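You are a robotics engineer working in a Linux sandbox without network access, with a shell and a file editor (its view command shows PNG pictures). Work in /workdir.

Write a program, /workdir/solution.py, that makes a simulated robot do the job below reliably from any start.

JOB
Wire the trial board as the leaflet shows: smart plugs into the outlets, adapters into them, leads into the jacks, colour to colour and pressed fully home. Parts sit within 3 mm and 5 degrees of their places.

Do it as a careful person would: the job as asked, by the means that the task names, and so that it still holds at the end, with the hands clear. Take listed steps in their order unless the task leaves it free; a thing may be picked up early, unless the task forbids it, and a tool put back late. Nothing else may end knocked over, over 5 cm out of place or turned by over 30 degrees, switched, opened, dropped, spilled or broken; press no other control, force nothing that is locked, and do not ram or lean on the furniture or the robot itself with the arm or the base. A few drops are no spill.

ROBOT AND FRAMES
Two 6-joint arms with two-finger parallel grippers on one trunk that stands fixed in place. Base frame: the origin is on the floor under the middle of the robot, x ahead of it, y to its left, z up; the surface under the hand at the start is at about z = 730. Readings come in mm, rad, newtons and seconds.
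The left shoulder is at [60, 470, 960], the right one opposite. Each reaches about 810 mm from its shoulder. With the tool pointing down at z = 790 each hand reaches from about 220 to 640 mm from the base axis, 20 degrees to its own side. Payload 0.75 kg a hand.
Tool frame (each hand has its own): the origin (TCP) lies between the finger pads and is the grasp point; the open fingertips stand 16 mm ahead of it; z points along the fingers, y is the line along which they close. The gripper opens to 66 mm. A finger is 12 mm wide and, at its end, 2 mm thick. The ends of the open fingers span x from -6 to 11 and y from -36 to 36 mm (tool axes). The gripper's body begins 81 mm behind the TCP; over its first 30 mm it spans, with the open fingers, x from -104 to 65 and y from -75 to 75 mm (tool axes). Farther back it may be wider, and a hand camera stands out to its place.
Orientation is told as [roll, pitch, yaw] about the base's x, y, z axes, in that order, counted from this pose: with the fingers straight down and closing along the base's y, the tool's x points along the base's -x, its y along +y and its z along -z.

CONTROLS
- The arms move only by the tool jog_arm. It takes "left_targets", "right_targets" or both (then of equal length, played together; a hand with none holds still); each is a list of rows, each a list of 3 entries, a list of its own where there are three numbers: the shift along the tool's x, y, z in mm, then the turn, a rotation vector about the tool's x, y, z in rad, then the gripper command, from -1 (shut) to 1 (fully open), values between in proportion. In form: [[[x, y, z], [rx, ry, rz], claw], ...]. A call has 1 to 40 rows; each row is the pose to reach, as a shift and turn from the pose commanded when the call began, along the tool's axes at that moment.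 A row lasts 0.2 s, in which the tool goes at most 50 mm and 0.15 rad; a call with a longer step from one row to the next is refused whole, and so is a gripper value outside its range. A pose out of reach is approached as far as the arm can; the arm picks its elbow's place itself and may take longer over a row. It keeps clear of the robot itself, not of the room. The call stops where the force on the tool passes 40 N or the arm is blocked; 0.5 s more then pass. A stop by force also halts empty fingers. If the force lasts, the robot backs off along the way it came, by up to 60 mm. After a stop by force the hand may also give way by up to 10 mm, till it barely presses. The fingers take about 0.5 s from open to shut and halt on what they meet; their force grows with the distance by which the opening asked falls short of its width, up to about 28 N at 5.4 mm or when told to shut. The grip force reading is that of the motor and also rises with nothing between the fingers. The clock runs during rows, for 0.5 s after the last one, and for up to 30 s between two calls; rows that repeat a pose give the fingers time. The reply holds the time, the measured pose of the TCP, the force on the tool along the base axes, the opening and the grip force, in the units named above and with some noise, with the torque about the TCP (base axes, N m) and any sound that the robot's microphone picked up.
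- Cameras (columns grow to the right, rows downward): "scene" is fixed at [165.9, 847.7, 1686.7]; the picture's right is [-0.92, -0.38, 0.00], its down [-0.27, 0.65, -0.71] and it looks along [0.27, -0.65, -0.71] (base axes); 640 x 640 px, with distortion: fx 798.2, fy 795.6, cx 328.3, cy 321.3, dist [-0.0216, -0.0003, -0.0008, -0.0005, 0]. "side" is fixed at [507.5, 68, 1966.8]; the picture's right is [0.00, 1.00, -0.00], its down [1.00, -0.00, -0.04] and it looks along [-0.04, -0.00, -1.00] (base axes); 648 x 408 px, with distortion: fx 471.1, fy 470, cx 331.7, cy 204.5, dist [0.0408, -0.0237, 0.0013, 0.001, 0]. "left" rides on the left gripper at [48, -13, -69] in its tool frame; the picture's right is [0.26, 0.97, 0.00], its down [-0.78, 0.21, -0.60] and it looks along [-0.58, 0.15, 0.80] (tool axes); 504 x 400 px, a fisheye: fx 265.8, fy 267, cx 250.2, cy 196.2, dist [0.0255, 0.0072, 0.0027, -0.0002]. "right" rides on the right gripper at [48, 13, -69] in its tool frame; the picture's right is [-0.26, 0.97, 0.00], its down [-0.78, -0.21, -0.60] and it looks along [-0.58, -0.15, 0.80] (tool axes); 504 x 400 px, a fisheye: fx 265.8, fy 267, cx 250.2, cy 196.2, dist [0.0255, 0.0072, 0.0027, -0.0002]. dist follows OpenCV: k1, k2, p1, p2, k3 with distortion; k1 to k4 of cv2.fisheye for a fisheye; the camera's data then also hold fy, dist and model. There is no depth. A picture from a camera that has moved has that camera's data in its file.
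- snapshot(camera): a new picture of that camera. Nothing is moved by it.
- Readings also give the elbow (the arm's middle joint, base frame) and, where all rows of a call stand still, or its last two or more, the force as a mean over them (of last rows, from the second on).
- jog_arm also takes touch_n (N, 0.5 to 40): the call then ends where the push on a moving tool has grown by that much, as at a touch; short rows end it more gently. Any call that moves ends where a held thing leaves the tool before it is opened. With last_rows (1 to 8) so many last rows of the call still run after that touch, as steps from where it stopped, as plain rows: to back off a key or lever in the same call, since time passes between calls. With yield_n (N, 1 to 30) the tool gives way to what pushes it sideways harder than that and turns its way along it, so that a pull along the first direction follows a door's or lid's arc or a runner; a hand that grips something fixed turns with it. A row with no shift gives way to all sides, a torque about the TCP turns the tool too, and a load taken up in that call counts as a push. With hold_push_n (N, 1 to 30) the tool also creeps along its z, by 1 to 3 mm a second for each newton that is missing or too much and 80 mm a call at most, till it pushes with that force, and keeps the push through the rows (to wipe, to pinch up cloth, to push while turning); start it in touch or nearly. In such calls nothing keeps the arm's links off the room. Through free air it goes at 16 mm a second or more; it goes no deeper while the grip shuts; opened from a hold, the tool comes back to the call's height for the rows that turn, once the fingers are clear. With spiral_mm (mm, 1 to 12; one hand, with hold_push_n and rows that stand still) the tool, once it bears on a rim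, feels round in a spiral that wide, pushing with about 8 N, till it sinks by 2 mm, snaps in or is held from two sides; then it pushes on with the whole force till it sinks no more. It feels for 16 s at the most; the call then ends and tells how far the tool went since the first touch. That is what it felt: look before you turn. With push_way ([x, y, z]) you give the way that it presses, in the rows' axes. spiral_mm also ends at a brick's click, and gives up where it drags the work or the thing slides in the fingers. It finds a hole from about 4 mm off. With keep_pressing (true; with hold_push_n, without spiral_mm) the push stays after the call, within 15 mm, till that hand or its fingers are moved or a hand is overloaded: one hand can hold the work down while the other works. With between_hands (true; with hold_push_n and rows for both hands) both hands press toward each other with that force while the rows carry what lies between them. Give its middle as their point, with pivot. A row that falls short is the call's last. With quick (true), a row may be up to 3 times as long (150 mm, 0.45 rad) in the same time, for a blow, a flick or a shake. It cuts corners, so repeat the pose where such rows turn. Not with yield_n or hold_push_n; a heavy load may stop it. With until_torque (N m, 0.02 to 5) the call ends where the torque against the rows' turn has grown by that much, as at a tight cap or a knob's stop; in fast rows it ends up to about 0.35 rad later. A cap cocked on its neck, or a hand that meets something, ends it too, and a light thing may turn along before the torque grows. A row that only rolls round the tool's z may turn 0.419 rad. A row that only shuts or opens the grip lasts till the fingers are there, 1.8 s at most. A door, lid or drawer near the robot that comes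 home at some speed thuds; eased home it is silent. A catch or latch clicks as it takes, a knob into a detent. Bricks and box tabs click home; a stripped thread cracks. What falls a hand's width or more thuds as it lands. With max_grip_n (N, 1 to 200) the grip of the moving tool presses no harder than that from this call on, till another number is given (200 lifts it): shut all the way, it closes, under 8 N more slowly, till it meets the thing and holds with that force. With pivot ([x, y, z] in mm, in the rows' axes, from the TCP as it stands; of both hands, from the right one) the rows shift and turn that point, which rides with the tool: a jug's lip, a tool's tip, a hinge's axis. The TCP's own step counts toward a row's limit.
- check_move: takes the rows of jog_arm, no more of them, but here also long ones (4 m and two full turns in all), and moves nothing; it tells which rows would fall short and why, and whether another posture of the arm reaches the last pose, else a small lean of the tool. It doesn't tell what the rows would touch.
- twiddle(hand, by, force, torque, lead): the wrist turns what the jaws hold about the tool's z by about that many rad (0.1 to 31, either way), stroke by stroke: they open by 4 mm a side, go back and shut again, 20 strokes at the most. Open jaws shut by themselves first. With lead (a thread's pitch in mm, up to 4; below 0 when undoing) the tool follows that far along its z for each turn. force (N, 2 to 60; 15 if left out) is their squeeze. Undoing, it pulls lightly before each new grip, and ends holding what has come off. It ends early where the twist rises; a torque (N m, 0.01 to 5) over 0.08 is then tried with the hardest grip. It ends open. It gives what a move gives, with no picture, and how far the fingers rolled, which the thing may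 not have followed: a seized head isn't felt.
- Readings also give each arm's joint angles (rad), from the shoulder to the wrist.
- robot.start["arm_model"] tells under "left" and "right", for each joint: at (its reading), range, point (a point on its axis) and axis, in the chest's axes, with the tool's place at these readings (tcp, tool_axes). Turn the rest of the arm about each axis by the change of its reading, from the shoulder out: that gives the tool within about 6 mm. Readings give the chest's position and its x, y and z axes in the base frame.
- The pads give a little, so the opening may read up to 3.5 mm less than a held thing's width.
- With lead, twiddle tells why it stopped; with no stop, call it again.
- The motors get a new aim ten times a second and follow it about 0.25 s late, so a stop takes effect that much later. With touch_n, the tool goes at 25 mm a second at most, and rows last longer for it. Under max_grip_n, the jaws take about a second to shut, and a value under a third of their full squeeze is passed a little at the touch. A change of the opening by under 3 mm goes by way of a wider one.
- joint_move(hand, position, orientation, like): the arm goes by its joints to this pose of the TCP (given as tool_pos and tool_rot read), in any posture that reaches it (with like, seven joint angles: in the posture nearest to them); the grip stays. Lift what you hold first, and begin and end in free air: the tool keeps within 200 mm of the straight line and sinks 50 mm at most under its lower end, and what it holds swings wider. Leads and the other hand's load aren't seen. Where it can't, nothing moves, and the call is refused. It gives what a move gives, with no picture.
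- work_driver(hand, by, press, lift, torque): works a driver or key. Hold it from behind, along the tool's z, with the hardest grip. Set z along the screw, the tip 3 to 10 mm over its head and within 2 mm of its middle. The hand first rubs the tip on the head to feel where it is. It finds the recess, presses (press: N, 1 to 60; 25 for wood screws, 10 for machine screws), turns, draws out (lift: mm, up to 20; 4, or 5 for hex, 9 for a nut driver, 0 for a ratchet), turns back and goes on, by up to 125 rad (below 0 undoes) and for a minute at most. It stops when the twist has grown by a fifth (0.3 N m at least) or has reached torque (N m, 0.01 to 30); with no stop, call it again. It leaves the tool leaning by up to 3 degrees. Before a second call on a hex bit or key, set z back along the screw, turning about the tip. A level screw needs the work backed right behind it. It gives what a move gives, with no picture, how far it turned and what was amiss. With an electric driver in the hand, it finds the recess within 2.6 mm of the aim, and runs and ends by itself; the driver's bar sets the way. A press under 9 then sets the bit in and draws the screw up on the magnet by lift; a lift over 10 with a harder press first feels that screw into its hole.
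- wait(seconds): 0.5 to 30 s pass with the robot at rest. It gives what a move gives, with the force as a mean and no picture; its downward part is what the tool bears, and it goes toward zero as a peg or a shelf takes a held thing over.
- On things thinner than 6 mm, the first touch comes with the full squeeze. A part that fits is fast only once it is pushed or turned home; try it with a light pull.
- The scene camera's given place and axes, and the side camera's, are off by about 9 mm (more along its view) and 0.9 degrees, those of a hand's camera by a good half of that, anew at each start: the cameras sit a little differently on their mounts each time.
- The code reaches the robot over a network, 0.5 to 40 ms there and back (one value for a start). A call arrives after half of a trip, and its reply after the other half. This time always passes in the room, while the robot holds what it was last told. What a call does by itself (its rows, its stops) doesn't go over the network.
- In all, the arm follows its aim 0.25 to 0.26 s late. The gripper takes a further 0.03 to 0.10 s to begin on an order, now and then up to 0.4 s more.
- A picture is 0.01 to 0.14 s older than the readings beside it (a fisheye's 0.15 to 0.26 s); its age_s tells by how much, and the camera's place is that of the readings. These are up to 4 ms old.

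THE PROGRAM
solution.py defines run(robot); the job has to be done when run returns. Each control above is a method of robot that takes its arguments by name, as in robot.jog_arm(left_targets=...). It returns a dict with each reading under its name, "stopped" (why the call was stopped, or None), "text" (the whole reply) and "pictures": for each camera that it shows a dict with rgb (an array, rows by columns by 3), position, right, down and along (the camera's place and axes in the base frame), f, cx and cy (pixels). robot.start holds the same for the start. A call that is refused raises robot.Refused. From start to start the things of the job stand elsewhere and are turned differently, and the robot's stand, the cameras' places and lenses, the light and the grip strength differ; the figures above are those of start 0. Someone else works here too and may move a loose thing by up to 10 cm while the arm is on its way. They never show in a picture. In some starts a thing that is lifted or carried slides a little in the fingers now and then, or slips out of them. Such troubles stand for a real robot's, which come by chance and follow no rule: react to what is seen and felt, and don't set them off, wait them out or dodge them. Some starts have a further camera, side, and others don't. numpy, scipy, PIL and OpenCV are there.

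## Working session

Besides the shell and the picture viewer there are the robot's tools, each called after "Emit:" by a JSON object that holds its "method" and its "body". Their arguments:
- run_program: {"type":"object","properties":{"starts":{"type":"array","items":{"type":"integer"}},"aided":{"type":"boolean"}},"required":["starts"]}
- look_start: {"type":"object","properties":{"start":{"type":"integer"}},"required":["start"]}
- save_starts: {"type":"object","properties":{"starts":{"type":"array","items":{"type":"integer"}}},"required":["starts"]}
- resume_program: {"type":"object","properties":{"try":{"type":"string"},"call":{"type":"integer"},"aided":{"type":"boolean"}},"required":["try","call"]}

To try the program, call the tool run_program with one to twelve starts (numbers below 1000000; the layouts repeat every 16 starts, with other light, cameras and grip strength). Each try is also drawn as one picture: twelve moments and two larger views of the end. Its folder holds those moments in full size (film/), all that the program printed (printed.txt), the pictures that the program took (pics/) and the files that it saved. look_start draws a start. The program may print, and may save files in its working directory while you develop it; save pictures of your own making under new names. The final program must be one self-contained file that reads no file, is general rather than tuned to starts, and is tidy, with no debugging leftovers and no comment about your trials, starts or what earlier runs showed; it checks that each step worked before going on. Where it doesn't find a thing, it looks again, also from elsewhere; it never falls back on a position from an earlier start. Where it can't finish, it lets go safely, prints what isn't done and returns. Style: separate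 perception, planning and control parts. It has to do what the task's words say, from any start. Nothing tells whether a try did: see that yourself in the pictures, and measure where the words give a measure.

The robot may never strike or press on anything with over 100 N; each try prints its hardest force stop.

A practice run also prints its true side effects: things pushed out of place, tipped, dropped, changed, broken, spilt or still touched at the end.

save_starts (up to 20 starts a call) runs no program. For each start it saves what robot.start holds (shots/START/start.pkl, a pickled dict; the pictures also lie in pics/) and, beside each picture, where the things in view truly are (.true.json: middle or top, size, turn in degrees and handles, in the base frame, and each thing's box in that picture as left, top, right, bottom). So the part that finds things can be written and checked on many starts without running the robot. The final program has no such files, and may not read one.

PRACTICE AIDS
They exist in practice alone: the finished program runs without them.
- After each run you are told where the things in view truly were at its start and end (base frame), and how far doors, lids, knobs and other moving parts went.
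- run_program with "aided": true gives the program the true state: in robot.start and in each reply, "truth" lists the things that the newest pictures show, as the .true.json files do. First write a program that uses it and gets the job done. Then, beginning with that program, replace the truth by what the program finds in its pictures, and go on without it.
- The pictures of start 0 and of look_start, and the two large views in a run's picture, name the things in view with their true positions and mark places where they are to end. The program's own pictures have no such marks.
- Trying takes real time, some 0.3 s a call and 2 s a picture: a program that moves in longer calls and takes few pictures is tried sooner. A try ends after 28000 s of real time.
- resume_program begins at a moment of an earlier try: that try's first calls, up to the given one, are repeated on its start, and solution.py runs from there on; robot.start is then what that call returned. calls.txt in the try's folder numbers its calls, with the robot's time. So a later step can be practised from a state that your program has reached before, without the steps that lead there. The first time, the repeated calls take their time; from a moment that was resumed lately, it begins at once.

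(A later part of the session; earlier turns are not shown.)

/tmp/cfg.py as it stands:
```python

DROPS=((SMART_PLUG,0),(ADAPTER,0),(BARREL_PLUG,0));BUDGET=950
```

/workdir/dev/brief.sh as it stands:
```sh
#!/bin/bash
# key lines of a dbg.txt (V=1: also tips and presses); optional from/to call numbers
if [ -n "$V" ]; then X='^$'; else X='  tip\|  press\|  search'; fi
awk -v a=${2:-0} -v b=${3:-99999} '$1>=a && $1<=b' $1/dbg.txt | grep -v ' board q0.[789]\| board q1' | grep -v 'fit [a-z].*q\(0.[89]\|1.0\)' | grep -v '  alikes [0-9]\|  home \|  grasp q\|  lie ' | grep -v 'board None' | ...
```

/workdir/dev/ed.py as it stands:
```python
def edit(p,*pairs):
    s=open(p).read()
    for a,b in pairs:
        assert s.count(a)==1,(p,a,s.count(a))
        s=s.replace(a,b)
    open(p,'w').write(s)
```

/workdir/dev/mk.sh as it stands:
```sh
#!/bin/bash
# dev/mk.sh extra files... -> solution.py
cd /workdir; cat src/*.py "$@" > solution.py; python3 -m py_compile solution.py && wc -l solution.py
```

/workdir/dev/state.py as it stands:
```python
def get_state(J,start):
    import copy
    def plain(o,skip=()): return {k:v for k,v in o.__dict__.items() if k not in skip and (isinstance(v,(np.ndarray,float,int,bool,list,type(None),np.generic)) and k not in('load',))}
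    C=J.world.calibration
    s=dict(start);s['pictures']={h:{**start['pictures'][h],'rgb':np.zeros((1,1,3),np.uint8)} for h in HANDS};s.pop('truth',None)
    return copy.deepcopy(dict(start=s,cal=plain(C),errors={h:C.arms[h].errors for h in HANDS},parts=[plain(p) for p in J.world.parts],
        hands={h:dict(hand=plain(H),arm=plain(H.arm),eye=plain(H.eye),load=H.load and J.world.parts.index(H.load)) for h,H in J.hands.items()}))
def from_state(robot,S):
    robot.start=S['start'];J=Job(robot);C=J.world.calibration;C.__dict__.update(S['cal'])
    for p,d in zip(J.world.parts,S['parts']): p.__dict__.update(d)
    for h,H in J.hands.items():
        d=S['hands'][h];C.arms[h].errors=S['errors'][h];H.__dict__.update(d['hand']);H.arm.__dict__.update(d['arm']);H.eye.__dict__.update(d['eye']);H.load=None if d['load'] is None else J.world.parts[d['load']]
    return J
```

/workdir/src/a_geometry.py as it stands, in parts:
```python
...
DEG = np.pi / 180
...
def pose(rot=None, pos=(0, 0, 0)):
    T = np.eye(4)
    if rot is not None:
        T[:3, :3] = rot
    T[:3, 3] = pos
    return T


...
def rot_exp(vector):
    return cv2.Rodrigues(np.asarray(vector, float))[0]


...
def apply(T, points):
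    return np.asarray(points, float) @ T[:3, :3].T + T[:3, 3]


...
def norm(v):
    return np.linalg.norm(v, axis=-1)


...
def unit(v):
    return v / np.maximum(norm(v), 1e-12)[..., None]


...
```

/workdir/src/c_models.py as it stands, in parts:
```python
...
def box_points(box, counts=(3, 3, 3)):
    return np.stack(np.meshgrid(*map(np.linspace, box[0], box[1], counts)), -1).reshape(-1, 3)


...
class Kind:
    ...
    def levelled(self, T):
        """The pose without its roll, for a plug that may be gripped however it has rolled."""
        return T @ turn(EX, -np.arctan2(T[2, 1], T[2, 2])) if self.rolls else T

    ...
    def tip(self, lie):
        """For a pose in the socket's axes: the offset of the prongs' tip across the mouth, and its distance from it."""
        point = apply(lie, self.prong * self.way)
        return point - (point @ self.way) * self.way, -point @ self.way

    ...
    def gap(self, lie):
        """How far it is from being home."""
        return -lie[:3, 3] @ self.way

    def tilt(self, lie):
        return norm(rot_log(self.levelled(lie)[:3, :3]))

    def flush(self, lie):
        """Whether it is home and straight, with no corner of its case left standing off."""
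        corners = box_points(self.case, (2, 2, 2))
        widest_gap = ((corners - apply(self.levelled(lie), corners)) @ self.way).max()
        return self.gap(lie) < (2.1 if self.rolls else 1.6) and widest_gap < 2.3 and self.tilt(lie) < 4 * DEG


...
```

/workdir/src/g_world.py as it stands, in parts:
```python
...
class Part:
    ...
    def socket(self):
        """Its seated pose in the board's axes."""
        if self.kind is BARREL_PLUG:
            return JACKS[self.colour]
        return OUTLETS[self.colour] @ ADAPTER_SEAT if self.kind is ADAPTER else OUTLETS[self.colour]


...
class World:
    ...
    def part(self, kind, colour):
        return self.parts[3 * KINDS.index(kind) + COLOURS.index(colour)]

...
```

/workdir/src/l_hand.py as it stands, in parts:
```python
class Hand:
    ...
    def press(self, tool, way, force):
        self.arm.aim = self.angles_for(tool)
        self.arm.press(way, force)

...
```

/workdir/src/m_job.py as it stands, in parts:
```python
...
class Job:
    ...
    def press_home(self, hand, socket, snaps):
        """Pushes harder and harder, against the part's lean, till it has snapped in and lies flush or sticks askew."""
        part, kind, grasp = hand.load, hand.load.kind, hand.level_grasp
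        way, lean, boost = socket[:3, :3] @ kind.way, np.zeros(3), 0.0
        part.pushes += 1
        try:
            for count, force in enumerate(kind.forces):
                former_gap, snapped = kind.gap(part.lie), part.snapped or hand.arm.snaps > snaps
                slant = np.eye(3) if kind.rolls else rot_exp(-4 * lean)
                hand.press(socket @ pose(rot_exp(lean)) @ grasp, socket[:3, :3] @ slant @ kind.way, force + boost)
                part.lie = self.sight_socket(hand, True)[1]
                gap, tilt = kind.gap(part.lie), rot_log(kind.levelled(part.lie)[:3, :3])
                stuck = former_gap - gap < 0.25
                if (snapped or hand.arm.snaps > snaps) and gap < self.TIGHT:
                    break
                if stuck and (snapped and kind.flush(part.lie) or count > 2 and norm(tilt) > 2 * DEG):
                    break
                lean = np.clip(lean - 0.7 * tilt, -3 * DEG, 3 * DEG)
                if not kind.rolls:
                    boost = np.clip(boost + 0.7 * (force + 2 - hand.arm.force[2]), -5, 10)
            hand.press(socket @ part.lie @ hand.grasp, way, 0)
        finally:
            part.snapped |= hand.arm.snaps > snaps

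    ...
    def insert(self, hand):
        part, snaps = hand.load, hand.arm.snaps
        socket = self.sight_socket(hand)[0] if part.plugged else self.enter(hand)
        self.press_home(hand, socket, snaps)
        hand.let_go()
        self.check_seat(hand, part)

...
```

```bash
cd /workdir; ls runs | tail -30; cat dev/bp.py; cat dev/seats.py; cat dev/drop.sh; ls dev
```

```text
019_start106
019_start107
019_start108
019_start109
019_start110
019_start113
020_start111
020_start112
020_start114
020_start115
020_start116
020_start117
020_start118
020_start119
020_start120
020_start121
020_start122
020_start126
021_start128
021_start129
021_start130
021_start131
021_start132
021_start133
021_start134
021_start135
021_start136
021_start137
021_start138
021_start139
# barrel insertions: presses after entering, with gap / offsets
import sys,re,numpy as np
rows=[]
for f in sys.argv[1:]:
    cur=None
    for l in open(f+'/dbg.txt'):
        if 'INSERT' in l: cur=dict(r=f[5:],n=l.split()[0],who=l.split()[2][0]+l.split()[5][0],s=[],F=None,s0=None) if 'barrel' in l else None
        elif cur is None: continue
        elif '  press' in l: cur['F']=int(l.split()[-1])
        elif '  tip' in l:
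            m=re.search(r'tip \[([^\]]*)\] d (\S+) rot \[([^\]]*)\] F \[([^\]]*)\] snaps (\d+)',l);y,z=map(float,m[1].split());sn=int(m[5])
            if cur['s0'] is None: cur['s0']=sn
            if float(m[2])<-1: cur['s'].append(f"{cur['F']}:{9.5+float(m[2]):.1f}/{z:+.1f}{'s'*(sn>cur['s0'])}")
        elif 'PRINT stopped' in l: cur['s'].append(f"{cur['F']}:STOP")
        elif 'SEAT' in l: print(cur['r'],cur['n'],cur['who'],' '.join(cur['s']),'=>',re.search(r'\[([^\]]*)\]',l)[1]);cur=None
import sys,re,numpy as np
G={}
for r in sys.argv[1:]:
    last={}
    for l in open(r+'/dbg.txt'):
        m=re.match(r'(\d+) SEAT (\w+) (smart|adapter|barrel)[a-z ]*\[([^\]]*)\] \[([^\]]*)\] (.*)',l)
        if m: last[m[2],m[3]]=(m[1],np.array(m[4].split(),float),np.array(m[5].split(),float),m[6])
    for (c,k),(n,p,a,t) in last.items():
        g=-p[0] if k=='barrel' else p[2];G.setdefault(k,[]).append(g)
        if g>(1.0 if k=='barrel' else .75): print(r[5:],n,c,k,p,a,t)
for k,g in G.items(): print(k,len(g),np.round(np.percentile(g,[5,25,50,75,90,95]),1))
#!/bin/bash
# dev/drop.sh nS nA nB budget
cd /workdir; printf "\nDROPS=((SMART_PLUG,$1),(ADAPTER,$2),(BARREL_PLUG,$3));BUDGET=$4\n" > /tmp/cfg.py; dev/mk.sh dev/rec.py dev/state.py dev/hooks.py /tmp/cfg.py dev/drops.py
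b1.py
b2.py
b3.py
b4.py
b5.py
b6.py
b7.py
ba0.py
ba1.py
bench.py
bp.py
brief.sh
c1.py
c2.py
c3.py
c4.py
c5.py
c6.py
ckpt_old.py
crop.py
drop.sh
drops.py
e1.py
e2.py
e3.py
e4.py
e5.py
e6.py
e7.py
e8.py
e9.py
ed.py
entries.py
full.sh
geom.py
geom2.py
h1.py
h2.py
h3.py
heard.py
hooks.py
k1.py
k2.py
lib.py
mk.sh
mont.py
old
picks.py
presses.py
q1.py
q2.py
q3.py
rd.py
rec.py
refine.py
replay.py
resume.sh
seats.py
show.py
snaps.py
state.py
t1.py
t2.py
t3.py
t4.py
t5.py
t6.py
t7.py
t8.py
t9.py
tilts.py
tipall.py
tipz.py
txt.py
vcat.py
xbase.py
zoom.py
```

```bash
cd /workdir; cat src/h_planner.py
```

```text
# =============================================================================
# Planning: grasps, hand-overs and paths
# =============================================================================

APPROACH = 45.0  # a grasp is looked at from this far back along the fingers
SPARE_OPENING = 18.0
# Where, in the board's axes, the barrel plugs are laid so that their leads fan out.
LANES = {"blue": (-200, -220, 0), "red": (-230, -55, 0), "green": (-185, -30, 0)}


def hand_points(gap):
    """Points on the fingers, the gripper's body and the camera, in the tool's axes."""
    depths, sections = [-81, -35, 18], np.array([[-26, 29, 6.6, 24.5], [-21, 29, 4.7, 24], [-1, 8, 0, 1]])
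    points = []
    for z in (18, 12, 6, 0, -8, -16, -25, -35, -48, -62):
        back, front, inner, outer = (np.interp(z, depths, column) for column in sections.T)
        points += [(x, side * (gap / 2 + y), z) for side in (1, -1)
                   for x, y in ((back, outer), ((back + front) / 2, outer), (front, outer), (front, inner), (back, inner))]
    return np.r_[points, box_points([(-104, -75, -140), (65, 75, -81)], (6, 6, 2)),
                 box_points([(35, -32, -81), (68, 32, -62)], (2, 3, 2))]


def looking_pose(position, pitch, yaw=0.0):
    """Tool pose with the fingers leaning ahead by 'pitch' degrees and the camera behind them."""
    return pose(rot_exp(EZ * yaw * DEG) @ rot_exp(-EY * pitch * DEG) @ TOOL_DOWN, position)


@lru_cache(maxsize=None)
def grasps_of(kind):
    """Tool poses in a part's axes, and the width that each grips."""
    poses, widths = [], []
    for axis, point in kind.pinches:
        for y in (axis, -axis):
            for angle in np.arange(48) * 7.5 * DEG:
                z = rot_exp(axis * angle) @ EX
                rot = np.column_stack([np.cross(y, z), y, z])
                poses.append(pose(rot, point - rot @ kind.pad))
                widths.append(axis @ (kind.case[1] - kind.case[0]))
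    return np.array(poses), np.array(widths)


def unrolled(kind, grasp):
    """The grasp as it would be had the plug not rolled between the fingers."""
    return turn(EX, -np.arctan(grasp[2, 1] / grasp[1, 1])) @ grasp if kind.rolls else grasp


def squared(kind, grasp):
    """The grasp as it is once the pads have turned the part flat against them and centred it."""
    axis = max((side * axis for axis, _ in kind.pinches for side in (1, -1)), key=lambda axis: axis @ grasp[:3, 1])
    z = unit(np.cross(grasp[:3, 0], axis))
    rot, point = np.column_stack([np.cross(axis, z), axis, z]), apply(grasp, kind.pad)
    return pose(rot, point - (point - kind.middle) @ axis * axis - rot @ kind.pad)


def heights(poses, points):
    """For each pose: how far above the table each of the points rides."""
    return poses[:, 2, :3] @ points.T + poses[:, 2, 3:] - TABLE_Z


def posture_cost(model, tools):
    """How awkward each tool pose is for an arm; infinite where it can't be had."""
    linkage = model.linkage
    angles, spare = model.angles(tools), linkage.spare_reach(tools)
    room = np.minimum(angles - linkage.limits[0], linkage.limits[1] - angles).min(-1)
    tilt = np.arccos(np.clip(-tools[..., 2, 2], -1, 1))
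    cost = (2 * np.maximum(1 - spare / 45, 0) ** 2 + (tilt / (45 * DEG)) ** 4 + 0.1 * tilt
            + 3 * np.maximum(0.6 - angles[..., 4], 0) + 2 * np.maximum(0.4 - room, 0) + 6 * np.maximum(1 - room / 0.12, 0) ** 2
            + 0.03 * angles[..., 5] ** 2)
    return np.where((spare > 7) & (room > 0.005) & (angles[..., 4] > 0.2) & (tilt < 58 * DEG), cost, np.inf)


def viewpoints(world, point):
    """Hands and tool poses from which to look aslant at a point: the easiest first, each from another side."""
    pitches, yaws = (grid.ravel() for grid in np.meshgrid((-35, -20, 5, 20, 35, 50), range(-90, 91, 30)))
    tools = np.array([looking_pose(point, pitch, yaw) @ shift(z=-115) for pitch, yaw in zip(pitches, yaws)])
    blocked = np.where(Obstacles(world, leads=True).clearance(tools, hand_points(66)) > 12, 0, np.inf)
    costs = [posture_cost(world.calibration.arms[hand], tools) + blocked + (pitches < 10) + 2 * (pitches < 0) for hand in HANDS]
    chosen = []
    for hand, index in zip(*np.unravel_index(np.argsort(costs, None), np.shape(costs))):
        if np.isfinite(costs[hand][index]) and all(norm(tools[index, :3, 2] - tool[:3, 2]) > 0.33 for _, tool in chosen):
            chosen.append((HANDS[hand], tools[index]))
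    return chosen[:3]


def free_spots(world, part):
    """Places on the bare table between the arms."""
    xs, ys = (range(270, 391, 30), range(-230, 141, 30)) if part.kind.rolls else (range(290, 441, 35), range(-120, 121, 40))
    spots = np.array([shift(x, y, 0) for x in xs for y in ys])
    room = Obstacles(world, part, leads=True).clearance(spots, np.array([[0, 0, TABLE_Z + 5]]), table=False)
    spots = spots[room > min(55 if part.kind.rolls else 85, room.max() - 15)]
    if not part.kind.rolls:
        return spots[::max(1, len(spots) // 9)]
    wishes = (apply(world.board, LANES[part.colour])[:2], (320, -20))
    nearest = np.concatenate([np.argsort(norm(spots[:, :2, 3] - wish))[:6] for wish in wishes])
    return spots[list(dict.fromkeys(nearest))]


def off_lane(world, part, poses):
    """How far a barrel plug lies from the free spot that is nearest to its lane."""
    return norm(poses[..., :2, 3] - free_spots(world, part)[0, :2, 3])


def lead_angles(world, part, poses):
    """For a barrel plug: its bearing from its adapter, counted round the robot's side, and its turn away from that."""
    away = poses[:, :3, 3] - apply(world.board @ OUTLETS[part.colour], (HANGING_LEAD[1, 0], 0, 0))
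    bearing = np.arctan2(away[:, 1], away[:, 0]) % (2 * np.pi)
    return bearing, wrap(heading(poses) - bearing)


def lead_doubling(world, part, poses):
    """For an adapter, from 0 to 1: how far it faces the way its lead trails, so that the lead doubles back under it."""
    known = (world.part(BARREL_PLUG, part.colour).pose, part.holder, part.pose)
    trailing = unit((next(T for T in known if T is not None) - poses)[:, :2, 3])
    return ((1 + dot(poses[:, :2, 0], trailing)) / 2) ** 2


def wound_yaw(model, tools):
    """The tools' yaws, counted on as the wrist turns."""
    out = tools[:, :3, 3] - model.linkage.shoulder
    waist = np.arctan2(out[:, 1], out[:, 0])
    return waist + wrap(np.arctan2(-tools[:, 0, 1], tools[:, 1, 1]) - waist)


def uprighted(tool):
    """The tool's rotation with its lean brought down to a slight one."""
    axis = np.cross(tool[:3, 2], -EZ)
    return rot_exp(unit(axis) * max(np.arcsin(norm(axis)) - 12 * DEG, 0)) @ tool[:3, :3]


def laying_pose(world, part, model, tool, points):
    """A tool pose that brings the points, however they ride with it, down onto the bare table."""
    upright = pose(uprighted(tool))[None]
    poses = headed(moved_by(upright, (2 - heights(upright, points).min()) * EZ), range(0, 360, 30))
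    tools = (free_spots(world, part)[:, None] @ poses).reshape(-1, 4, 4)
    return tools[(posture_cost(model, tools) - 0.3 * tools[:, :3, 1] @ tool[:3, 1]).argmin()]


class GraspPlan:
    """The cheapest way to get one part into its socket, with stops on the table for a new grip if need be."""

    STOP = 2.0
    SNARL = 7.0  # for a turn of a barrel plug that would wind its lead round the fingers

    def __init__(self, world, part, anyhow):
        self.world, self.part, self.kind = world, part, part.kind
        self.models = [world.calibration.arms[hand] for hand in HANDS]
        self.obstacles = Obstacles(world, part)
        self.grasps, self.widths = grasps_of(part.kind)
        rests = self.kind.rests + self.kind.falls * (anyhow and not self.kind.rolls)
        self.stations = (free_spots(world, part)[:, None] @ headed(rests, range(0, 360, 20))).reshape(-1, 4, 4)
        at_station = self.rest_cost(self.stations, self.grasps, self.widths, thrifty=True)
        self.to_go = self.seat_cost(self.grasps, self.widths)
        self.toll = self.STOP + 0.5 * (1 - self.stations[:, 0, 0])
        if self.kind is ADAPTER:
            self.toll += 3 * lead_doubling(world, part, self.stations)
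        if self.kind.rolls:
            astray = 1 - np.exp(-(off_lane(world, part, self.stations) / 60) ** 2)
            self.toll = self.STOP + (1 + 2 * part.in_the_way) * astray + lead_angles(world, part, self.stations)[1] ** 2 / 2
        for _ in range(2):
            self.station_to_go = (at_station + self.to_go[:, None]).min((0, 2)) + self.toll
            self.by_station = (at_station + self.station_to_go[:, None]).min(1)
            self.to_go = np.minimum(self.to_go, self.by_station)

    def path_cost(self, paths, widths, thrifty=False):
        """For each hand and each row of tool poses: the worst posture, or infinite where anything is in the way."""
        cost = np.full((len(HANDS), len(paths)), np.inf)
        upright = np.flatnonzero(paths[:, 0, 2, 2] < -0.5)
        for hand, model in enumerate(self.models):
            cost[hand, upright] = posture_cost(model, paths[upright]).max(1)
        for width in np.unique(widths):
            rows = np.flatnonzero(np.isfinite(cost.min(0)) & (widths == width))
            points = hand_points(width + SPARE_OPENING)
            height = (heights(paths[rows, 0], points) - 10 * (points[:, 2] < -50)).min(1)
            cost[:, rows[height <= -1]], rows = np.inf, rows[height > -1]
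            if len(rows):
                checked = paths[rows, :2 if thrifty else 3].reshape(-1, 4, 4)
                points = points[ConvexHull(points).vertices] if thrifty else points
                room = self.obstacles.clearance(checked, points, table=False).reshape(len(rows), -1).min(1)
                cost[:, rows] += np.where(room > 0, 2 * np.maximum(1 - room / 8, 0), np.inf)
        return cost

    def rest_cost(self, places, grasps, widths, thrifty=False):
        """Cost of taking the part from each place, or of leaving it there, for each hand and grasp."""
        tools = (places[:, None] @ grasps).reshape(-1, 4, 4)
        paths = np.stack([tools, tools @ shift(z=-APPROACH), moved_by(tools, 25 * EZ)], 1)
        cost = self.path_cost(paths, np.tile(widths, len(places)), thrifty).reshape(len(HANDS), len(places), -1)
        if self.kind.rolls:
            wanted = np.add(*lead_angles(self.world, self.part, places))[:, None] - np.where(grasps[:, 1, 1] > 0, 2, 1) * np.pi
            for hand, model in enumerate(self.models):
                cost[hand] += self.SNARL * (np.abs(wound_yaw(model, tools).reshape(wanted.shape) - wanted) > np.pi)
        off_middle = norm(grasps[:, :3, :3] @ self.kind.pad + grasps[:, :3, 3] - self.kind.middle)
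        return cost + 0.01 * off_middle + (off_middle / 25) ** 4

    def seat_cost(self, grasps, widths):
        """Cost of the insertion for each hand and grasp; the camera has to look on from the robot's side."""
        socket = self.world.board @ self.part.socket()
        tools = socket @ grasps
        paths = np.stack([tools, tools @ shift(z=-APPROACH),
                          moved_by(tools, -(self.kind.prong + 18) * socket[:3, :3] @ self.kind.way)], 1)
        pitch = np.arctan2(grasps[:, 0, 2], -grasps[:, 2, 2])
        usable = (grasps[:, 1, 1] > 0.9) & (pitch > -20 * DEG)
        lever = norm(np.cross(grasps[:, :3, :3] @ self.kind.pad + grasps[:, :3, 3] - self.kind.pinches[0][1], self.kind.way))
        cost = 0.5 * ((pitch - 15 * DEG) / (30 * DEG)) ** 2 + (lever / 13) ** 2
        return self.path_cost(paths, widths) + np.where(usable, cost, np.inf)

    def cheapest(self, cost, grasps, widths):
        """The hand, grasp and width of the least cost, shunning what has failed before."""
        for name, failed in self.part.failed_grasps:
            cost[HANDS.index(name)] += 1.5 * (norm((grasps - failed)[:, :3, :3].reshape(-1, 9)) < 0.25)
        hand, grasp = np.unravel_index(cost.argmin(), cost.shape)
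        if not np.isfinite(cost[hand, grasp]):
            raise Trouble("no way to grasp the " + self.part.name)
        return HANDS[hand], grasps[grasp], widths[grasp]

    def pick(self, place):
        """The hand, grasp and width with which to take the part from this place.

        A barrel plug that has sprung back from where it was laid may be taken askew; the pads turn it straight.
        """
        part, kind = self.part, self.kind
        self.obstacles = Obstacles(self.world, part)
        if part.plugged:
            return self.cheapest(self.seat_cost(self.grasps, self.widths), self.grasps, self.widths)
        twists = (0, 18, -18) if kind.rolls and part.stops else (0,)
        grasps = np.concatenate([T @ self.grasps for T in kind.turned(np.eye(4), EZ, twists)])
        widths = np.tile(self.widths, len(twists))
        to_go = np.hstack([(self.by_station if part.in_the_way else self.to_go) + bool(twist) for twist in twists])
        return self.cheapest(self.rest_cost(kind.levelled(place)[None], grasps, widths)[:, 0] + to_go, grasps, widths)

    def snatch(self, place):
        """Like pick, for a part in a tight spot: any grasp, if need be askew, that gets it out of there."""
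        place, kind = self.kind.levelled(place), self.kind
        upright = (place @ self.grasps)[:, 2, 2] < -0.4
        leans, twists, lifts = (grid.ravel() for grid in np.meshgrid((0, 12, -12, 24, -24), (0, 20, -20, 40, -40), (0, 2.5, 5)))
        changes = np.array([shift(*kind.pad) @ turn(EZ, twist * DEG) @ turn(EX, lean * DEG) @ shift(*-kind.pad) @ shift(z=-lift)
                            for lean, twist, lift in zip(leans, twists, lifts)])
        grasps, widths = (self.grasps[upright, None] @ changes).reshape(-1, 4, 4), np.repeat(self.widths[upright], len(changes))
        cost = np.tile((leans / 20) ** 2 + (twists / 30) ** 2 + lifts / 5, upright.sum())
        for width in np.unique(widths):
            points = hand_points(width + SPARE_OPENING) @ grasps[widths == width, :3, :3].swapaxes(1, 2) + grasps[widths == width, None, :3, 3]
            inside = ((points > kind.case[0] - 2) & (points < kind.case[1] + 2)).all(-1).any(-1)
            cost[np.flatnonzero(widths == width)[inside]] = np.inf
        grasps, widths, cost = (array[np.isfinite(cost)] for array in (grasps, widths, cost))
        return self.cheapest(self.rest_cost(place[None], grasps, widths)[:, 0] + cost, grasps, widths)

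    def next_stop(self, hand, grasp, width, must_stop):
        """Where to put down the part that is held so, or None where it can go straight into its socket.

        Places and headings that it has had before, evidently in vain, are shunned.
        """
        self.obstacles = Obstacles(self.world, self.part)
        row, grasps, widths = HANDS.index(hand), grasp[None], np.array([width])
        sunk = -heights(self.stations @ grasp, hand_points(width + SPARE_OPENING)).min(1)
        stops = moved_by(self.stations, np.clip(sunk, 0, 6)[:, None] * EZ)
        leaving = self.rest_cost(stops, grasps, widths)[row, :, 0] + np.maximum(sunk, 0) / 3
        for earlier in self.part.stops:
            alike = dot(stops[:, :3, :3], earlier[:3, :3]) > 0.98
            leaving += alike[:, 2] * (1.0 * alike[:, 0] + (norm(stops[:, :2, 3] - earlier[:2, 3]) < 45))
        likely = np.argsort(leaving + self.station_to_go)[:12]
        going_on = (self.rest_cost(self.stations[likely], self.grasps, self.widths) + self.to_go[:, None]).min((0, 2))
        by_station = (leaving + self.toll)[likely] + going_on
        direct = np.inf if must_stop else self.seat_cost(grasps, widths)[row, 0]
        if not np.isfinite(min(direct, *by_station)):
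            raise Trouble("no way to put down the " + self.part.name)
        return None if direct < min(by_station) + 1 else stops[likely[np.argmin(by_station)]]


def raised(linkage, tool, height):
    """The tool pose lifted to a height, and drawn toward the shoulder as far as the arm's reach asks."""
    tool = moved_by(tool, max(height - tool[2, 3], 0) * EZ)
    wrist, reach = linkage.to_wrist(tool), linkage.upper_arm + linkage.forearm - 12
    share = np.sqrt(max(reach ** 2 - wrist[2] ** 2, 0)) / norm(wrist[:2])
    return moved_by(tool, min(share - 1, 0) * wrist * (1, 1, 0))


def within_reach(linkage, tool):
    """The tool pose, leant about its fingertips as far as the arm's reach asks."""
    leant = np.array([tool @ turn(EY, angle * DEG) for angle in sorted(range(-24, 25, 2), key=abs)])
    return leant[np.minimum(linkage.spare_reach(leant), 5).argmax()]


def lead_detour(world, part, tool):
    """Tool poses that draw a lead round the board's end to the robot's side, lest it come to lie on the outlets."""
    x, y, _ = apply(inv(world.board), tool[:3, 3])
    if x < -130:
        return []
    low, high = BOARD_BOXES[0, :, 1] + (-60, 60)
    beside = max(y, high) if y > (low + high) / 2 else min(y, low)
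    spots = [(min(x, 20), beside)] * bool(beside != y) + [(-160, beside), (-175, part.socket()[1, 3])]
    return [pose(uprighted(tool), apply(world.board, (*spot, 95))) for spot in spots]


def route(model, obstacles, points, start, goal):
    """Postures that lead from one posture to another, going only as high as the obstacles ask."""
    ends = model.tool(np.array([start, goal]))
    end_room = obstacles.clearance(ends, points)
    best, best_lack = None, np.inf
    for height in (None, 790, 815, 840, 865, 890, 920, 960):
        path = [start, goal]
        if height:
            path[1:1] = [model.angles(raised(model.linkage, end, height)) for end in ends if end[2, 3] < height - 3]
        if norm(ends[0, :2, 3] - ends[1, :2, 3]) > 70 and max(height or 0, ends[:, 2, 3].min()) < 790:
            continue
        tools = model.tool(np.concatenate([np.linspace(a, b, int(np.abs(b - a).max() / 0.03) + 3) for a, b in zip(path, path[1:])]))
        from_ends = norm(tools[:, None, :2, 3] - ends[:, :2, 3])
        wanted = np.minimum((end_room - 3 + 0.2 * from_ends).min(1), 20)
        lack = (wanted - obstacles.clearance(tools, points)).max()
        if lack <= 0:
            return path[1:]
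        if lack < best_lack - 2:
            best, best_lack = path[1:], lack
    if best_lack > 15:
        raise Trouble("no free path")
    return best
```

```bash
cd /workdir; python3 dev/bp.py runs/021_start* runs/020_start* runs/019_start* 2>&1 | cut -c1-200 | tail -120
```

```text
021_start128 337 br None:5.8/+0.1 4:0.9/+0.2s 8:0.5/+0.1s => -1.  -0.7  0.5
021_start128 368 rr None:6.9/+0.1 4:1.9/+0.1 8:0.4/+0.1s => -0.6 -0.1 -0. 
021_start128 414 gr None:6.0/+0.2 4:0.8/+0.3s 8:0.6/+0.2s => -0.8 -0.1  0.2
021_start129 329 bl None:7.3/-0.5 4:5.9/-0.6 4:3.0/-0.5s 8:2.3/-0.4s 12:1.6/-2.4s 16:STOP => -1.   0.4 -2.9
021_start129 363 rr None:6.4/-0.6 4:1.1/-0.5s 8:0.1/-0.5s => -0.3 -0.3 -0.5
021_start129 407 gr None:5.7/-0.6 4:0.6/-0.4s => -0.8 -0.3 -0.4
021_start130 366 br None:6.4/+0.8 4:1.0/+0.8s 8:STOP => -1.3 -0.6  1.1
021_start130 397 rr None:6.6/+0.3 4:1.1/+0.3s 8:0.9/+0.3s => -1.  -0.2  0.2
021_start130 447 gr None:6.2/+0.2 4:1.6/+0.3s 8:0.8/+0.3s 12:0.7/+0.2s => -1.1 -0.3 -0. 
021_start131 343 br None:5.2/+0.1 4:0.7/+0.1s => -1.1 -0.9  0.7
021_start131 370 rr None:5.5/+0.5 4:0.7/+0.4s => -1.  -0.3  0.1
021_start131 422 gr None:6.4/-0.3 4:0.9/-0.2s 8:0.5/-0.2s => -1.1  0.2  0.2
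021_start132 335 br None:6.6/+0.0 4:0.3/-0.2s => -0.4 -0.1 -0.1
021_start132 360 rr None:5.9/-0.0 4:0.5/-0.2s => -0.8 -0.9  0.4
021_start132 405 gr None:5.9/+0.0 4:2.1/+0.0 8:0.4/+0.1s => -0.7 -0.3 -0.1
021_start133 312 br None:5.5/-0.0 4:0.5/-0.1s => -0.8  0.   0.1
021_start133 345 rr None:6.1/-0.0 4:0.9/+0.0s 8:0.8/-0.3s => -1. -0. -0.
021_start133 390 gr None:6.1/-0.3 4:0.7/+0.0s => -1.1 -0.8  0.3
021_start134 374 br None:6.1/-0.0 4:1.0/-0.3s 8:-0.2/-0.3s => -0.7 -1.2  0.4
021_start134 402 rr None:5.3/-0.4 4:1.2/-0.2s 8:1.1/-0.2s => -0.8 -0.4 -0.4
021_start134 463 gr None:5.7/+0.6 4:1.0/+0.5s 8:0.6/+0.4s => -0.9 -0.1  0.2
021_start135 324 br None:6.0/+0.2 4:0.8/+0.1s 8:STOP => -1.2 -0.7  0.6
021_start135 352 rr None:6.1/-0.8 4:1.5/-0.7s 8:1.4/-0.7s => -0.9 -0.1 -0.9
021_start135 397 gr None:5.5/-0.6 4:1.0/-0.9s 8:0.2/-1.0s => -0.4 -0.4 -0.9
021_start136 343 br None:6.0/+0.0 4:0.6/+0.1s => -0.9 -0.8  0.6
021_start136 364 rr None:5.6/-0.3 4:0.8/-0.1s => -0.7 -0.5 -0.3
021_start136 412 gr None:6.2/-0.2 4:0.9/-0.0s 8:0.7/+0.0s => -0.9 -0.4 -0.1
021_start137 337 br None:7.5/-0.6 4:4.9/-0.5 4:1.5/-0.3s 8:1.3/-0.2s => -1.1 -0.1 -0.5
021_start137 366 rr None:6.3/-0.6 4:0.9/-0.6s 8:0.8/-0.5s => -1.1 -1.  -0. 
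021_start137 409 gr None:6.8/-0.8 4:0.7/-0.5s => -1.  -0.4 -0.3
021_start138 379 br None:6.6/-0.0 4:2.9/-0.0 8:0.1/-0.1s => -1.  -0.9  0.6
021_start138 433 rr None:6.3/-0.0 4:2.0/+0.0s 8:0.9/+0.1s 12:0.7/-0.1s => -0.5 -0.2 -0.5
021_start138 478 gr None:7.2/-0.4 4:4.8/-0.4 4:0.5/-0.5s => -1.2 -0.2 -0.5
021_start139 317 br None:6.9/-0.2 4:0.7/-0.1s => -1.1 -0.5  0.2
021_start139 357 rr None:6.2/+0.2 4:0.8/+0.3s 8:0.8/+0.3s => -1.  -0.4  0. 
021_start139 406 gr None:6.3/+0.3 4:1.3/+0.1s 8:0.8/+0.1s => -1.3  0.   0.4
020_start111 448 br None:7.4/+0.3 4:4.8/+0.3 4:1.1/+0.6s 8:STOP => -1.1 -0.6  0.6
020_start111 488 rr None:6.3/-0.1 4:1.0/+0.2s 8:0.9/+0.4s => -1.3 -0.8  0.8
020_start111 533 gr None:6.2/-0.0 4:0.9/+0.1s 8:0.8/+0.0s => -1.  -0.8 -0. 
020_start114 450 br None:6.8/+0.1 4:2.1/+0.2s 8:1.5/+0.3s 12:1.3/+0.3s => -1.  -0.4 -0.2
020_start114 504 rr None:5.8/+0.5 4:1.2/+0.2s 8:1.2/+0.3s => -0.8 -0.3 -0.1
020_start114 551 gr None:5.6/+0.2 4:1.1/+0.4s 8:1.1/+0.4s => -1.  -0.2  0.3
020_start115 504 br None:5.9/+1.1 4:1.0/+1.1s 8:0.9/+1.0s => -1.7 -0.4  2. 
020_start115 538 br None:-0.5/-0.2 4:-0.6/-0.6 => -0.  -0.2 -0.7
020_start115 554 rr None:6.0/+0.1 4:0.7/+0.0s => -0.7  0.  -0.2
020_start115 604 gr None:6.3/+0.3 4:1.6/+0.5s 8:1.4/+0.3s => -1.8 -0.3  1.2
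020_start115 629 gr None:-1.2/-0.7 4:-0.9/-0.7 =>  0.5 -0.1 -0.7
020_start116 534 br None:5.9/-0.5 4:1.0/-0.2s 8:0.9/-0.3s => -1.2 -0.9  0.2
020_start116 575 rr None:5.8/+0.2 4:1.2/+0.2s 8:0.9/+0.2s 12:STOP => -0.8 -0.3 -0.1
020_start116 629 gr None:7.0/-0.0 4:5.2/+0.1 4:2.1/+0.1s 8:0.6/+0.1s => -0.6 -0.3 -0.1
020_start117 452 br None:6.8/-0.1 4:0.5/+0.1s => -0.7 -0.2 -0.1
020_start117 494 rr None:5.8/-0.1 4:0.9/-0.1s 8:0.5/+0.0s => -0.8 -0.   0. 
020_start117 543 gr None:5.5/-0.1 4:0.6/+0.2s => -0.9 -0.   0.2
020_start118 531 br None:6.2/+0.3 4:1.1/+0.3s 8:0.7/+0.3s => -1.  -0.2  0.4
020_start118 568 rr None:5.7/+0.4 4:1.0/+0.3s 8:0.9/+0.1s => -0.8 -0.3 -0.1
020_start118 617 gr None:5.9/+0.1 4:0.8/+0.1s 8:0.7/+0.0s => -0.9 -0.4 -0. 
020_start119 587 br None:5.7/+0.4 4:1.0/+0.4s 8:0.9/+0.2s => -1.9 -0.5  1. 
020_start119 623 br None:0.6/+0.6 4:0.2/+0.1 => -1.  -0.8  0.5
020_start119 657 rr None:7.8/-0.3 4:5.7/-0.1 4:1.2/+0.1s 8:1.1/+0.1s => -1.  -0.2 -0. 
020_start119 701 gr None:5.8/+0.0 4:1.3/+0.3s 8:0.8/+0.3s 12:0.6/-0.4s => -1.1 -0.  -0.5
020_start120 488 br None:6.0/-0.6 4:0.5/-0.5s => -0.9 -0.8  0. 
020_start120 511 rr None:5.6/+0.3 4:1.5/+0.1s 8:0.4/+0.2s => -0.8 -0.2  0. 
020_start120 556 gr None:5.1/+0.0 4:0.5/-0.1s => -0.8 -0.2 -0. 
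020_start122 481 br None:6.2/-0.3 4:1.0/-0.1s 8:0.8/-0.2s => -1.4 -0.7  0.7
020_start122 527 rr None:5.6/-0.0 4:0.4/-0.1s => -0.6 -0.6 -0.1
020_start122 569 gr None:5.7/-0.2 4:0.7/-0.1s => -0.8 -0.4 -0.2
020_start126 497 br None:6.3/+0.8 4:1.2/+1.0s 8:1.1/+0.9s => -1.5 -0.7  1.7
020_start126 545 rr None:6.3/+0.3 4:1.1/+0.4s 8:1.0/+0.4s => -1.4 -0.7  0.8
020_start126 592 gr None:6.0/+0.1 4:1.7/+0.1s 8:0.8/+0.1s 12:STOP => -1.  -0.4 -0.1
019_start100 711 br None:6.5/+0.8 4:1.1/+0.8s 8:STOP => -1.  -0.   0.8
019_start100 734 rr None:6.3/+0.1 4:2.2/+0.1s 8:1.0/+0.3s 12:1.0/+0.3s => -0.9 -0.2  0.1
019_start102 515 br None:5.8/+0.2 4:1.2/+0.0s 8:0.6/+0.0s => -0.9 -0.2  0.1
019_start102 543 rr None:5.8/-0.5 4:1.2/-0.3s 8:1.1/-0.2s => -1.  -0.2 -0.4
019_start103 412 br None:7.3/+0.5 4:4.7/+0.5 4:0.8/+0.5s 8:STOP => -0.9 -0.1  0.4
019_start103 456 rr None:6.4/+0.2 4:0.9/+0.2s 8:0.8/-0.0s => -1.  -0.2 -0.1
019_start103 510 gr None:7.2/+0.8 4:5.0/+0.8 4:1.4/+0.8s 8:STOP => -1.2 -0.   0.7
019_start104 497 br None:5.1/+0.1 4:0.6/+0.1s => -1.  -0.5  0.5
019_start104 530 rr None:4.9/+0.0 4:1.1/+0.1s 8:1.0/+0.1s => -1.2 -0.6  0.5
019_start104 603 gr 4:8.1/+0.5 4:5.9/+0.5 4:1.2/+0.5s 8:STOP => -1.2 -0.4  0.6
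019_start105 485 br None:6.7/-0.3 4:0.6/-0.3s => -0.8 -0.8  0.1
019_start105 524 rr None:5.9/-0.2 4:0.9/-0.1s 8:0.7/-0.3s => -0.8 -0.1 -0.6
019_start105 570 gr None:6.3/+0.3 4:0.9/+0.4s 8:0.8/+0.4s => -1.7 -0.6  0.9
019_start105 594 gr None:-0.5/-0.1 4:-0.8/-1.0 =>  0.3 -0.2 -1.1
019_start107 523 br None:6.2/+0.5 4:0.9/+0.4s 8:0.8/+0.3s => -1.2 -0.5  0.9
019_start107 559 rr None:6.7/-0.2 4:1.2/+0.0s 8:0.3/-0.0s => -1.1 -0.2 -0.2
019_start107 606 gr None:6.0/-0.0 4:3.0/-1.2 8:0.8/-1.1s 12:0.6/-1.6s => -1.2  0.1 -1.7
019_start113 473 bl None:5.7/-0.7 4:3.1/-0.8 8:-0.7/-0.9s => -0.  -0.1 -1.1
019_start113 505 rr None:5.5/+0.5 4:1.4/+0.4s 8:0.7/+0.2s => -0.9  0.1  0.1
```

```bash
cd /workdir; V=1 dev/brief.sh runs/021_start129 315 352 | cut -c1-220; sed -n 325,352p runs/021_start129/calls.txt | cut -c1-200; cat dev/resume.sh; cat dev/hooks.py | head -80
```

```text
315 tip [-0.3 0.2] d -13.4 rot [-0.3 -0.7 -0.] F [0 -0.7 22.8] snaps 6
315 press 0
319 SEAT greenA [0.3 -0.1 0.3] [-0.3 -0.8 -0.2] seated snapped
319 LOCATE blueB
321 search blue ba q1.00 m45=45 red bar q0.99 m37=37 0s
321 PICK blueB left at [297.1 -54.2 742.5] y-90 up[0 0.6 0.8] pitch 23
329 INSERT blueB left gap 11.9 grasp [0.7 -19.2 -1.6]
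331 tip [1.1 0.2] d 18.9 rot [-1.3 0 -0.2] F [-6. 8.7 3.4] snaps 6
334 tip [0.6 -3.5] d 5.5 rot [-0.8 0.4 -0.] F [-10.1 12. 2.3] snaps 6
338 tip [0.4 -0.4] d 3.2 rot [-1.3 0.1 -0.1] F [-13.4 18.9 1.9] snaps 6
340 tip [0.4 -0.5] d -2.2 rot [-0.9 1.5 0.5] F [-21.4 24.6 3.5] snaps 6
340 press 4
342 tip [0.2 -0.6] d -3.6 rot [-0.8 1.3 0.3] F [-24.7 25.9 5.4] snaps 6
342 press 4
344 tip [0 -0.5] d -6.5 rot [-0.8 1.1 0.5] F [-24.6 23.9 4.6] snaps 7
344 press 8
346 tip [-0.1 -0.4] d -7.2 rot [-0.7 0.6 0.2] F [-20.4 14.2 7.2] snaps 7
346 press 12
348 tip [-1. -2.4] d -7.9 rot [-0.5 -0.7 -0.1] F [-9. -7.7 8.1] snaps 7
348 press 16
349 PRINT stopped in row 4 (left hand): 40 N 
352 SEAT blueB [-1. 0.4 -2.9] [-0.7 -1.1 0.1] seated snapped
352 PICK redB right at [396.6 -59.7 737.2] y-60 up[0 -0.5 0.9] pitch 15
325 505.4 s snapshot
326 507.5 s jog_arm
327 508.9 s jog_arm
328 510.8 s jog_arm
329 510.8 s snapshot
330 515.4 s jog_arm
331 515.4 s snapshot
332 517.2 s jog_arm
333 518.7 s jog_arm
334 518.8 s snapshot
335 520.7 s jog_arm
336 522.7 s jog_arm
337 524.7 s jog_arm
338 524.7 s snapshot
339 527.2 s jog_arm
340 527.2 s snapshot
341 528.7 s jog_arm
342 528.8 s snapshot
343 529.9 s jog_arm
344 529.9 s snapshot
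345 531.4 s jog_arm
346 531.5 s snapshot
347 533.0 s jog_arm
348 533.0 s snapshot
349 534.7 s jog_arm
350 536.9 s jog_arm
351 538.8 s jog_arm
352 538.8 s snapshot
#!/bin/bash
# dev/resume.sh ckpt.pkl [python lines to run on J before work] : builds solution.py that goes on from a checkpoint
cd /workdir; python3 - "$1" "$2" > /tmp/res.py <<'P'
import sys,base64,zlib
print("CKPT=",repr(base64.b85encode(zlib.compress(open(sys.argv[1],'rb').read()))))
print('''def run(robot):
    import base64,zlib
    robot=Recorder(robot);_hooks(robot);J=from_state(robot,_pickle.loads(zlib.decompress(base64.b85decode(CKPT))))
    for p in J.world.parts: p.pushes=p.pushes or 2*p.plugged
    try:
        %s
        J.work()
    except Trouble as e: log('TROUBLE',e)
    finally: robot.save()'''%(sys.argv[2] or 'pass'))
P
dev/mk.sh dev/rec.py dev/state.py dev/hooks.py /tmp/res.py
import sys
_print=print
def shape_name(sh):
    for i,k in enumerate(KINDS):
        if sh is k.holder: return (i,'holder')
        for c in COLOURS:
            if sh is k.shapes[c]: return (i,c)
    return 'board'
def _hooks(robot):
    np.set_printoptions(precision=1,suppress=True,linewidth=200)
    LOG=open('dbg.txt','w')
    def log(*a): _print(len([e for e in robot.log if e['name']!='note']),*a,file=LOG,flush=True)
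    globals()['log']=log;globals()['print']=lambda *a:(log('PRINT',*a),_print(*a) if 'Done:' in str(a) or 'done:' in str(a) else 0)
    def dots(f):
        o=f.outline
        if len(o)<8: return np.zeros((0,3))
        m=o.linearise(f.view)[0];return np.c_[o.origin+m[:,None]*o.normal,o.match(m,2.)[1]].astype(np.float32)
    def note(s,view,part,f):
        robot.note(fit=part.name,dots=dots(f),view=f.view,q=f.quality,mount=view.mount,glare=view.photo.glare,held=part.held,camera=view.camera,tool=view.tool,holder=part.holder,others=[(shape_name(b[0]),b[1]) for b in s.bodies([part])])
    def wrap(cls,name):
        def deco(g):
            f=getattr(cls,name);setattr(cls,name,lambda *a,**k:g(f,*a,**k))
        return deco
    fits=[]
    @wrap(World,'fit_part')
    def _(f,s,view,part,*a,**k): r=f(s,view,part,*a,**k);fits.append((part,r));return r
    @wrap(World,'refit')
    def _(f,s,view,part,guesses,*a,**k):
        fits.clear();guess=guesses[0];r=f(s,view,part,guesses,*a,**k);b=r or max((x[1] for x in fits),key=lambda x:x.merit);note(s,view,part,b);t=pose_twist(inv(guess)@b.pose)
        log(f"  fit{'' if r else ' FAILED'} {part.name} q{b.quality:.2f} n{b.count:.0f} sup{b.support:.2f} x{len(fits)} d",t[:3],t[3:]/DEG,f'z{b.pose[2,3]:.0f} roll{np.arctan2(b.pose[2,1],b.pose[2,2])/DEG:.0f}');return r
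    @wrap(World,'weigh_lookalikes')
    def _(f,s,view,part,fit,*a):
        n=len(fits);m=part.margin;r=f(s,view,part,fit,*a)
        if not part.kind.rolls: log('  alikes'+' FLIP'*(r is not fit),f'{m:.1f}>{part.margin:.1f}',' '.join(f"{x.quality:.2f}{'' if part.kind.stable(x.pose) else 'u'}" for x in [fit]+[y[1] for y in fits[n:]]))
        return r
    @wrap(Calibration,'add')
    def _(f,s,*a):
        w=s.sightings[:];f(s,*a)
        if any(x[3] is not y[3] for x,y in zip(w[:16],s.sightings)): log('UPSET',a[0])
    @wrap(World,'measure_grasp')
    def _(f,s,view,part,g,*a):
        fits.clear()
        try: r=f(s,view,part,g,*a)
        except Trouble: log('  grasp FAILED');raise
        t=pose_twist(g@inv(r));T=view.tool@inv(r);F=[x[1] for x in fits];b=min(F,key=lambda x:norm(x.pose[:3,3]-T[:3,3]));note(s,view,part,b)
        log(f"  {'SLID' if a[1] and (norm(t[:3])>1.5 or norm(t[3:])>3*DEG) else 'grasp'} q{b.quality:.2f}",t[:3],t[3:]/DEG);return r
    @wrap(World,'lie_in')
    def _(f,s,view,p,S):
        r=f(s,view,p,S);log('  lie',p.name,*(() if r is None else (r[:3,3],rot_log(r[:3,:3])/DEG)));return r
    @wrap(World,'search')
    def _(f,s,view,parts,*a):
        fits.clear();t=_time.process_time();f(s,view,parts,*a);o=''
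        for p in parts:
            F=[x[1] for x in fits if x[0] is p]
            if F: b=max(F,key=lambda x:x.merit);note(s,view,p,b);o+=f" {p.name[:7]} q{b.quality:.2f} m{b.merit:.0f}={p.merit:.0f}"
        log('  search',o,f'{_time.process_time()-t:.0f}s')
    @wrap(World,'fit_board')
    def _(f,s,view,*a,**k):
        r=f(s,view,*a,**k)
        if r: robot.note(fit='board',dots=dots(r),view=r.view,q=r.quality)
        log('  board'+'+'*bool(a[0]),r and f'q{r.quality:.2f} n{r.count:.0f} s{r.surprise:.0f}');return r
    @wrap(Job,'sight_socket')
    def _(f,s,hand,*a):
        S,lie=f(s,hand,*a);k=hand.load.kind;m,d=k.tip(lie);log('  tip',m[np.abs(k.way)<.5],f'd {d:.1f} rot',rot_log(lie[:3,:3])/DEG,'F',hand.arm.force,'snaps',hand.arm.snaps);return S,lie
    @wrap(Job,'check_seat')
    def _(f,s,hand,p):
        f(s,hand,p);log('SEAT',p.name,p.lie[:3,3],rot_log(p.lie[:3,:3])/DEG,'seated' if p.seated else 'NOT SEATED','snapped' if p.snapped else 'NO SNAP')
    def traced(cls,name,show):
        @wrap(cls,name)
        def _(f,s,*a,**k): log(name.upper(),show(s,*a));return f(s,*a,**k)
    traced(Job,'pick',lambda s,p,n,g,w:f"{p.name} {n} at {p.pose[:3,3]} y{heading(p.pose)/DEG:.0f} up{p.pose[2,:3]} g{g[:3,3]} pitch {np.arctan2(g[0,2],-g[2,2])/DEG:.0f}{'' if g[1,1]>.9 else '*'}")
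    traced(Job,'put_down',lambda s,h,st:f"{st[:3,3]} y{heading(st)/DEG:.0f} up{st[2,:3]} gap {h.arm.gap}")
    traced(Job,'lay_aside',lambda s,h:'');traced(Job,'inspect',lambda s:'');traced(Job,'locate',lambda s,p:p.name);traced(Job,'insert',lambda s,h:f"{h.load.name} {h.name} gap {h.arm.gap} grasp {rot_log(h.grasp[:3,:3]@TOOL_DOWN)/DEG}")
    @wrap(Arm,'press')
    def _(f,s,w,F): log('  press',f"{F:.0f}");f(s,w,F)
    traced(GraspPlan,'snatch',lambda s,p:'')
    @wrap(Job,'install')
    def _(f,s,p):
        _pickle.dump(get_state(s,robot.start),open(f"ckpt_{len([e for e in robot.log if e['name']!='note'])}.pkl",'wb'))
        f(s,p)
```

```bash
cd /workdir; ls runs/021_start129 | head -30; cat dev/ed.py; cat dev/state.py | head -40; grep -n "barrel" runs/021_start129/*.txt | grep -v dbg | head
```

```text
calls.txt
ckpt_122.pkl
ckpt_16.pkl
ckpt_160.pkl
ckpt_216.pkl
ckpt_281.pkl
ckpt_319.pkl
ckpt_352.pkl
ckpt_380.pkl
ckpt_71.pkl
dbg.txt
film
film.png
log.pkl
pics
printed.txt
solution.py
def edit(p,*pairs):
    s=open(p).read()
    for a,b in pairs:
        assert s.count(a)==1,(p,a,s.count(a))
        s=s.replace(a,b)
    open(p,'w').write(s)
def get_state(J,start):
    import copy
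    def plain(o,skip=()): return {k:v for k,v in o.__dict__.items() if k not in skip and (isinstance(v,(np.ndarray,float,int,bool,list,type(None),np.generic)) and k not in('load',))}
    C=J.world.calibration
    s=dict(start);s['pictures']={h:{**start['pictures'][h],'rgb':np.zeros((1,1,3),np.uint8)} for h in HANDS};s.pop('truth',None)
    return copy.deepcopy(dict(start=s,cal=plain(C),errors={h:C.arms[h].errors for h in HANDS},parts=[plain(p) for p in J.world.parts],
        hands={h:dict(hand=plain(H),arm=plain(H.arm),eye=plain(H.eye),load=H.load and J.world.parts.index(H.load)) for h,H in J.hands.items()}))
def from_state(robot,S):
    robot.start=S['start'];J=Job(robot);C=J.world.calibration;C.__dict__.update(S['cal'])
    for p,d in zip(J.world.parts,S['parts']): p.__dict__.update(d)
    for h,H in J.hands.items():
        d=S['hands'][h];C.arms[h].errors=S['errors'][h];H.__dict__.update(d['hand']);H.arm.__dict__.update(d['arm']);H.eye.__dict__.update(d['eye']);H.load=None if d['load'] is None else J.world.parts[d['load']]
    return J
```

```bash
cd /workdir; python3 - <<'P'
import sys; sys.path.insert(0,'dev')
from ed import edit
edit('src/c_models.py',
('''        """Whether it is home and straight, with no corner of its case left standing off."""
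        corners = box_points(self.case, (2, 2, 2))
        widest_gap = ((corners - apply(self.levelled(lie), corners)) @ self.way).max()
        return self.gap(lie) < (2.1 if self.rolls else 1.6) and widest_gap < 2.3 and self.tilt(lie) < 4 * DEG
''','''        """Whether it is home, centred and straight, with no corner of its case left standing off."""
        corners = box_points(self.case, (2, 2, 2))
        widest_gap = ((corners - apply(self.levelled(lie), corners)) @ self.way).max()
        return (self.gap(lie) < (2.1 if self.rolls else 1.6) and widest_gap < 2.3
                and norm(lie[:3, 3]) < 2.8 and self.tilt(lie) < 4 * DEG)
'''))
edit('src/m_job.py',
('''                slant = np.eye(3) if kind.rolls else rot_exp(-4 * lean)
                hand.press(socket @ pose(rot_exp(lean)) @ grasp, socket[:3, :3] @ slant @ kind.way, force + boost)
''','''                miss = kind.tip(part.lie)[0]
                push = unit(kind.way - miss / 4 * (norm(miss) > 1.5)) if kind.rolls else rot_exp(-4 * lean) @ kind.way
                hand.press(socket @ pose(rot_exp(lean)) @ grasp, socket[:3, :3] @ push, force + boost)
'''))
P
dev/resume.sh runs/021_start129/ckpt_352.pkl "b=J.world.part(BARREL_PLUG,'blue');b.seated=False;J.install(b);J.leave();return"
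```

```text
2475 solution.py
```

Emit:
{"method": "resume_program", "body": {"try": "021_start129", "call": 352}}

```text
start 129: the program ran to its end; ended at 562 s after 17 calls; force stops 1, the hardest at 40 N; side effects: none; picture: runs/022_start129/film.png
truly, at the start (base frame, mm): green smart plug middle [597.0, -281.0, 762.0], turned -59.0 degrees; red smart plug middle [634.0, -341.0, 762.0], turned -59.0 degrees; blue smart plug middle [561.0, -222.0, 762.0], turned -59.0 degrees; green adapter middle [661.0, 411.0, 760.0], turned -90.0 degrees; red adapter middle [660.0, 326.0, 760.0], turned -90.0 degrees; blue adapter middle [660.0, 241.0, 760.0], turned -90.0 degrees; green barrel plug middle [377.0, 412.0, 736.0], turned -90.0 degrees; red barrel plug middle [377.0, 327.0, 736.0], turned -90.0 degrees; blue barrel plug middle [377.0, 242.0, 736.0], turned -90.0 degrees; red adapter lead middle [510.0, 327.0, 736.0]; blue adapter lead middle [531.0, 288.0, 736.0]; green adapter lead middle [512.0, 411.0, 735.0]; smart plug holder middle [601.0, -279.0, 740.0], turned -59.0 degrees
truly, at the end (base frame, mm): green smart plug middle [500.0, 195.0, 781.0], turned -90.0 degrees; red smart plug middle [499.0, 130.0, 781.0], turned -90.0 degrees; blue smart plug middle [500.0, 65.0, 781.0], turned -90.0 degrees; green adapter middle [492.0, 195.0, 816.0], turned -90.0 degrees; red adapter middle [491.0, 130.0, 816.0], turned -90.0 degrees; blue adapter middle [492.0, 65.0, 816.0], turned -90.0 degrees; green barrel plug middle [364.0, 382.0, 737.0], turned -173.0 degrees; red barrel plug middle [390.0, -55.0, 736.0], turned -163.0 degrees; blue barrel plug middle [485.0, 6.0, 772.0], turned 138.0 degrees; green adapter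 lead middle [404.0, 256.0, 751.0]; smart plug holder middle [601.0, -279.0, 740.0], turned -58.0 degrees; blue adapter lead middle [418.0, 72.0, 762.0]; red adapter lead middle [402.0, 67.0, 761.0]; adapter holder middle [673.0, 326.0, 740.0], turned -90.0 degrees
```

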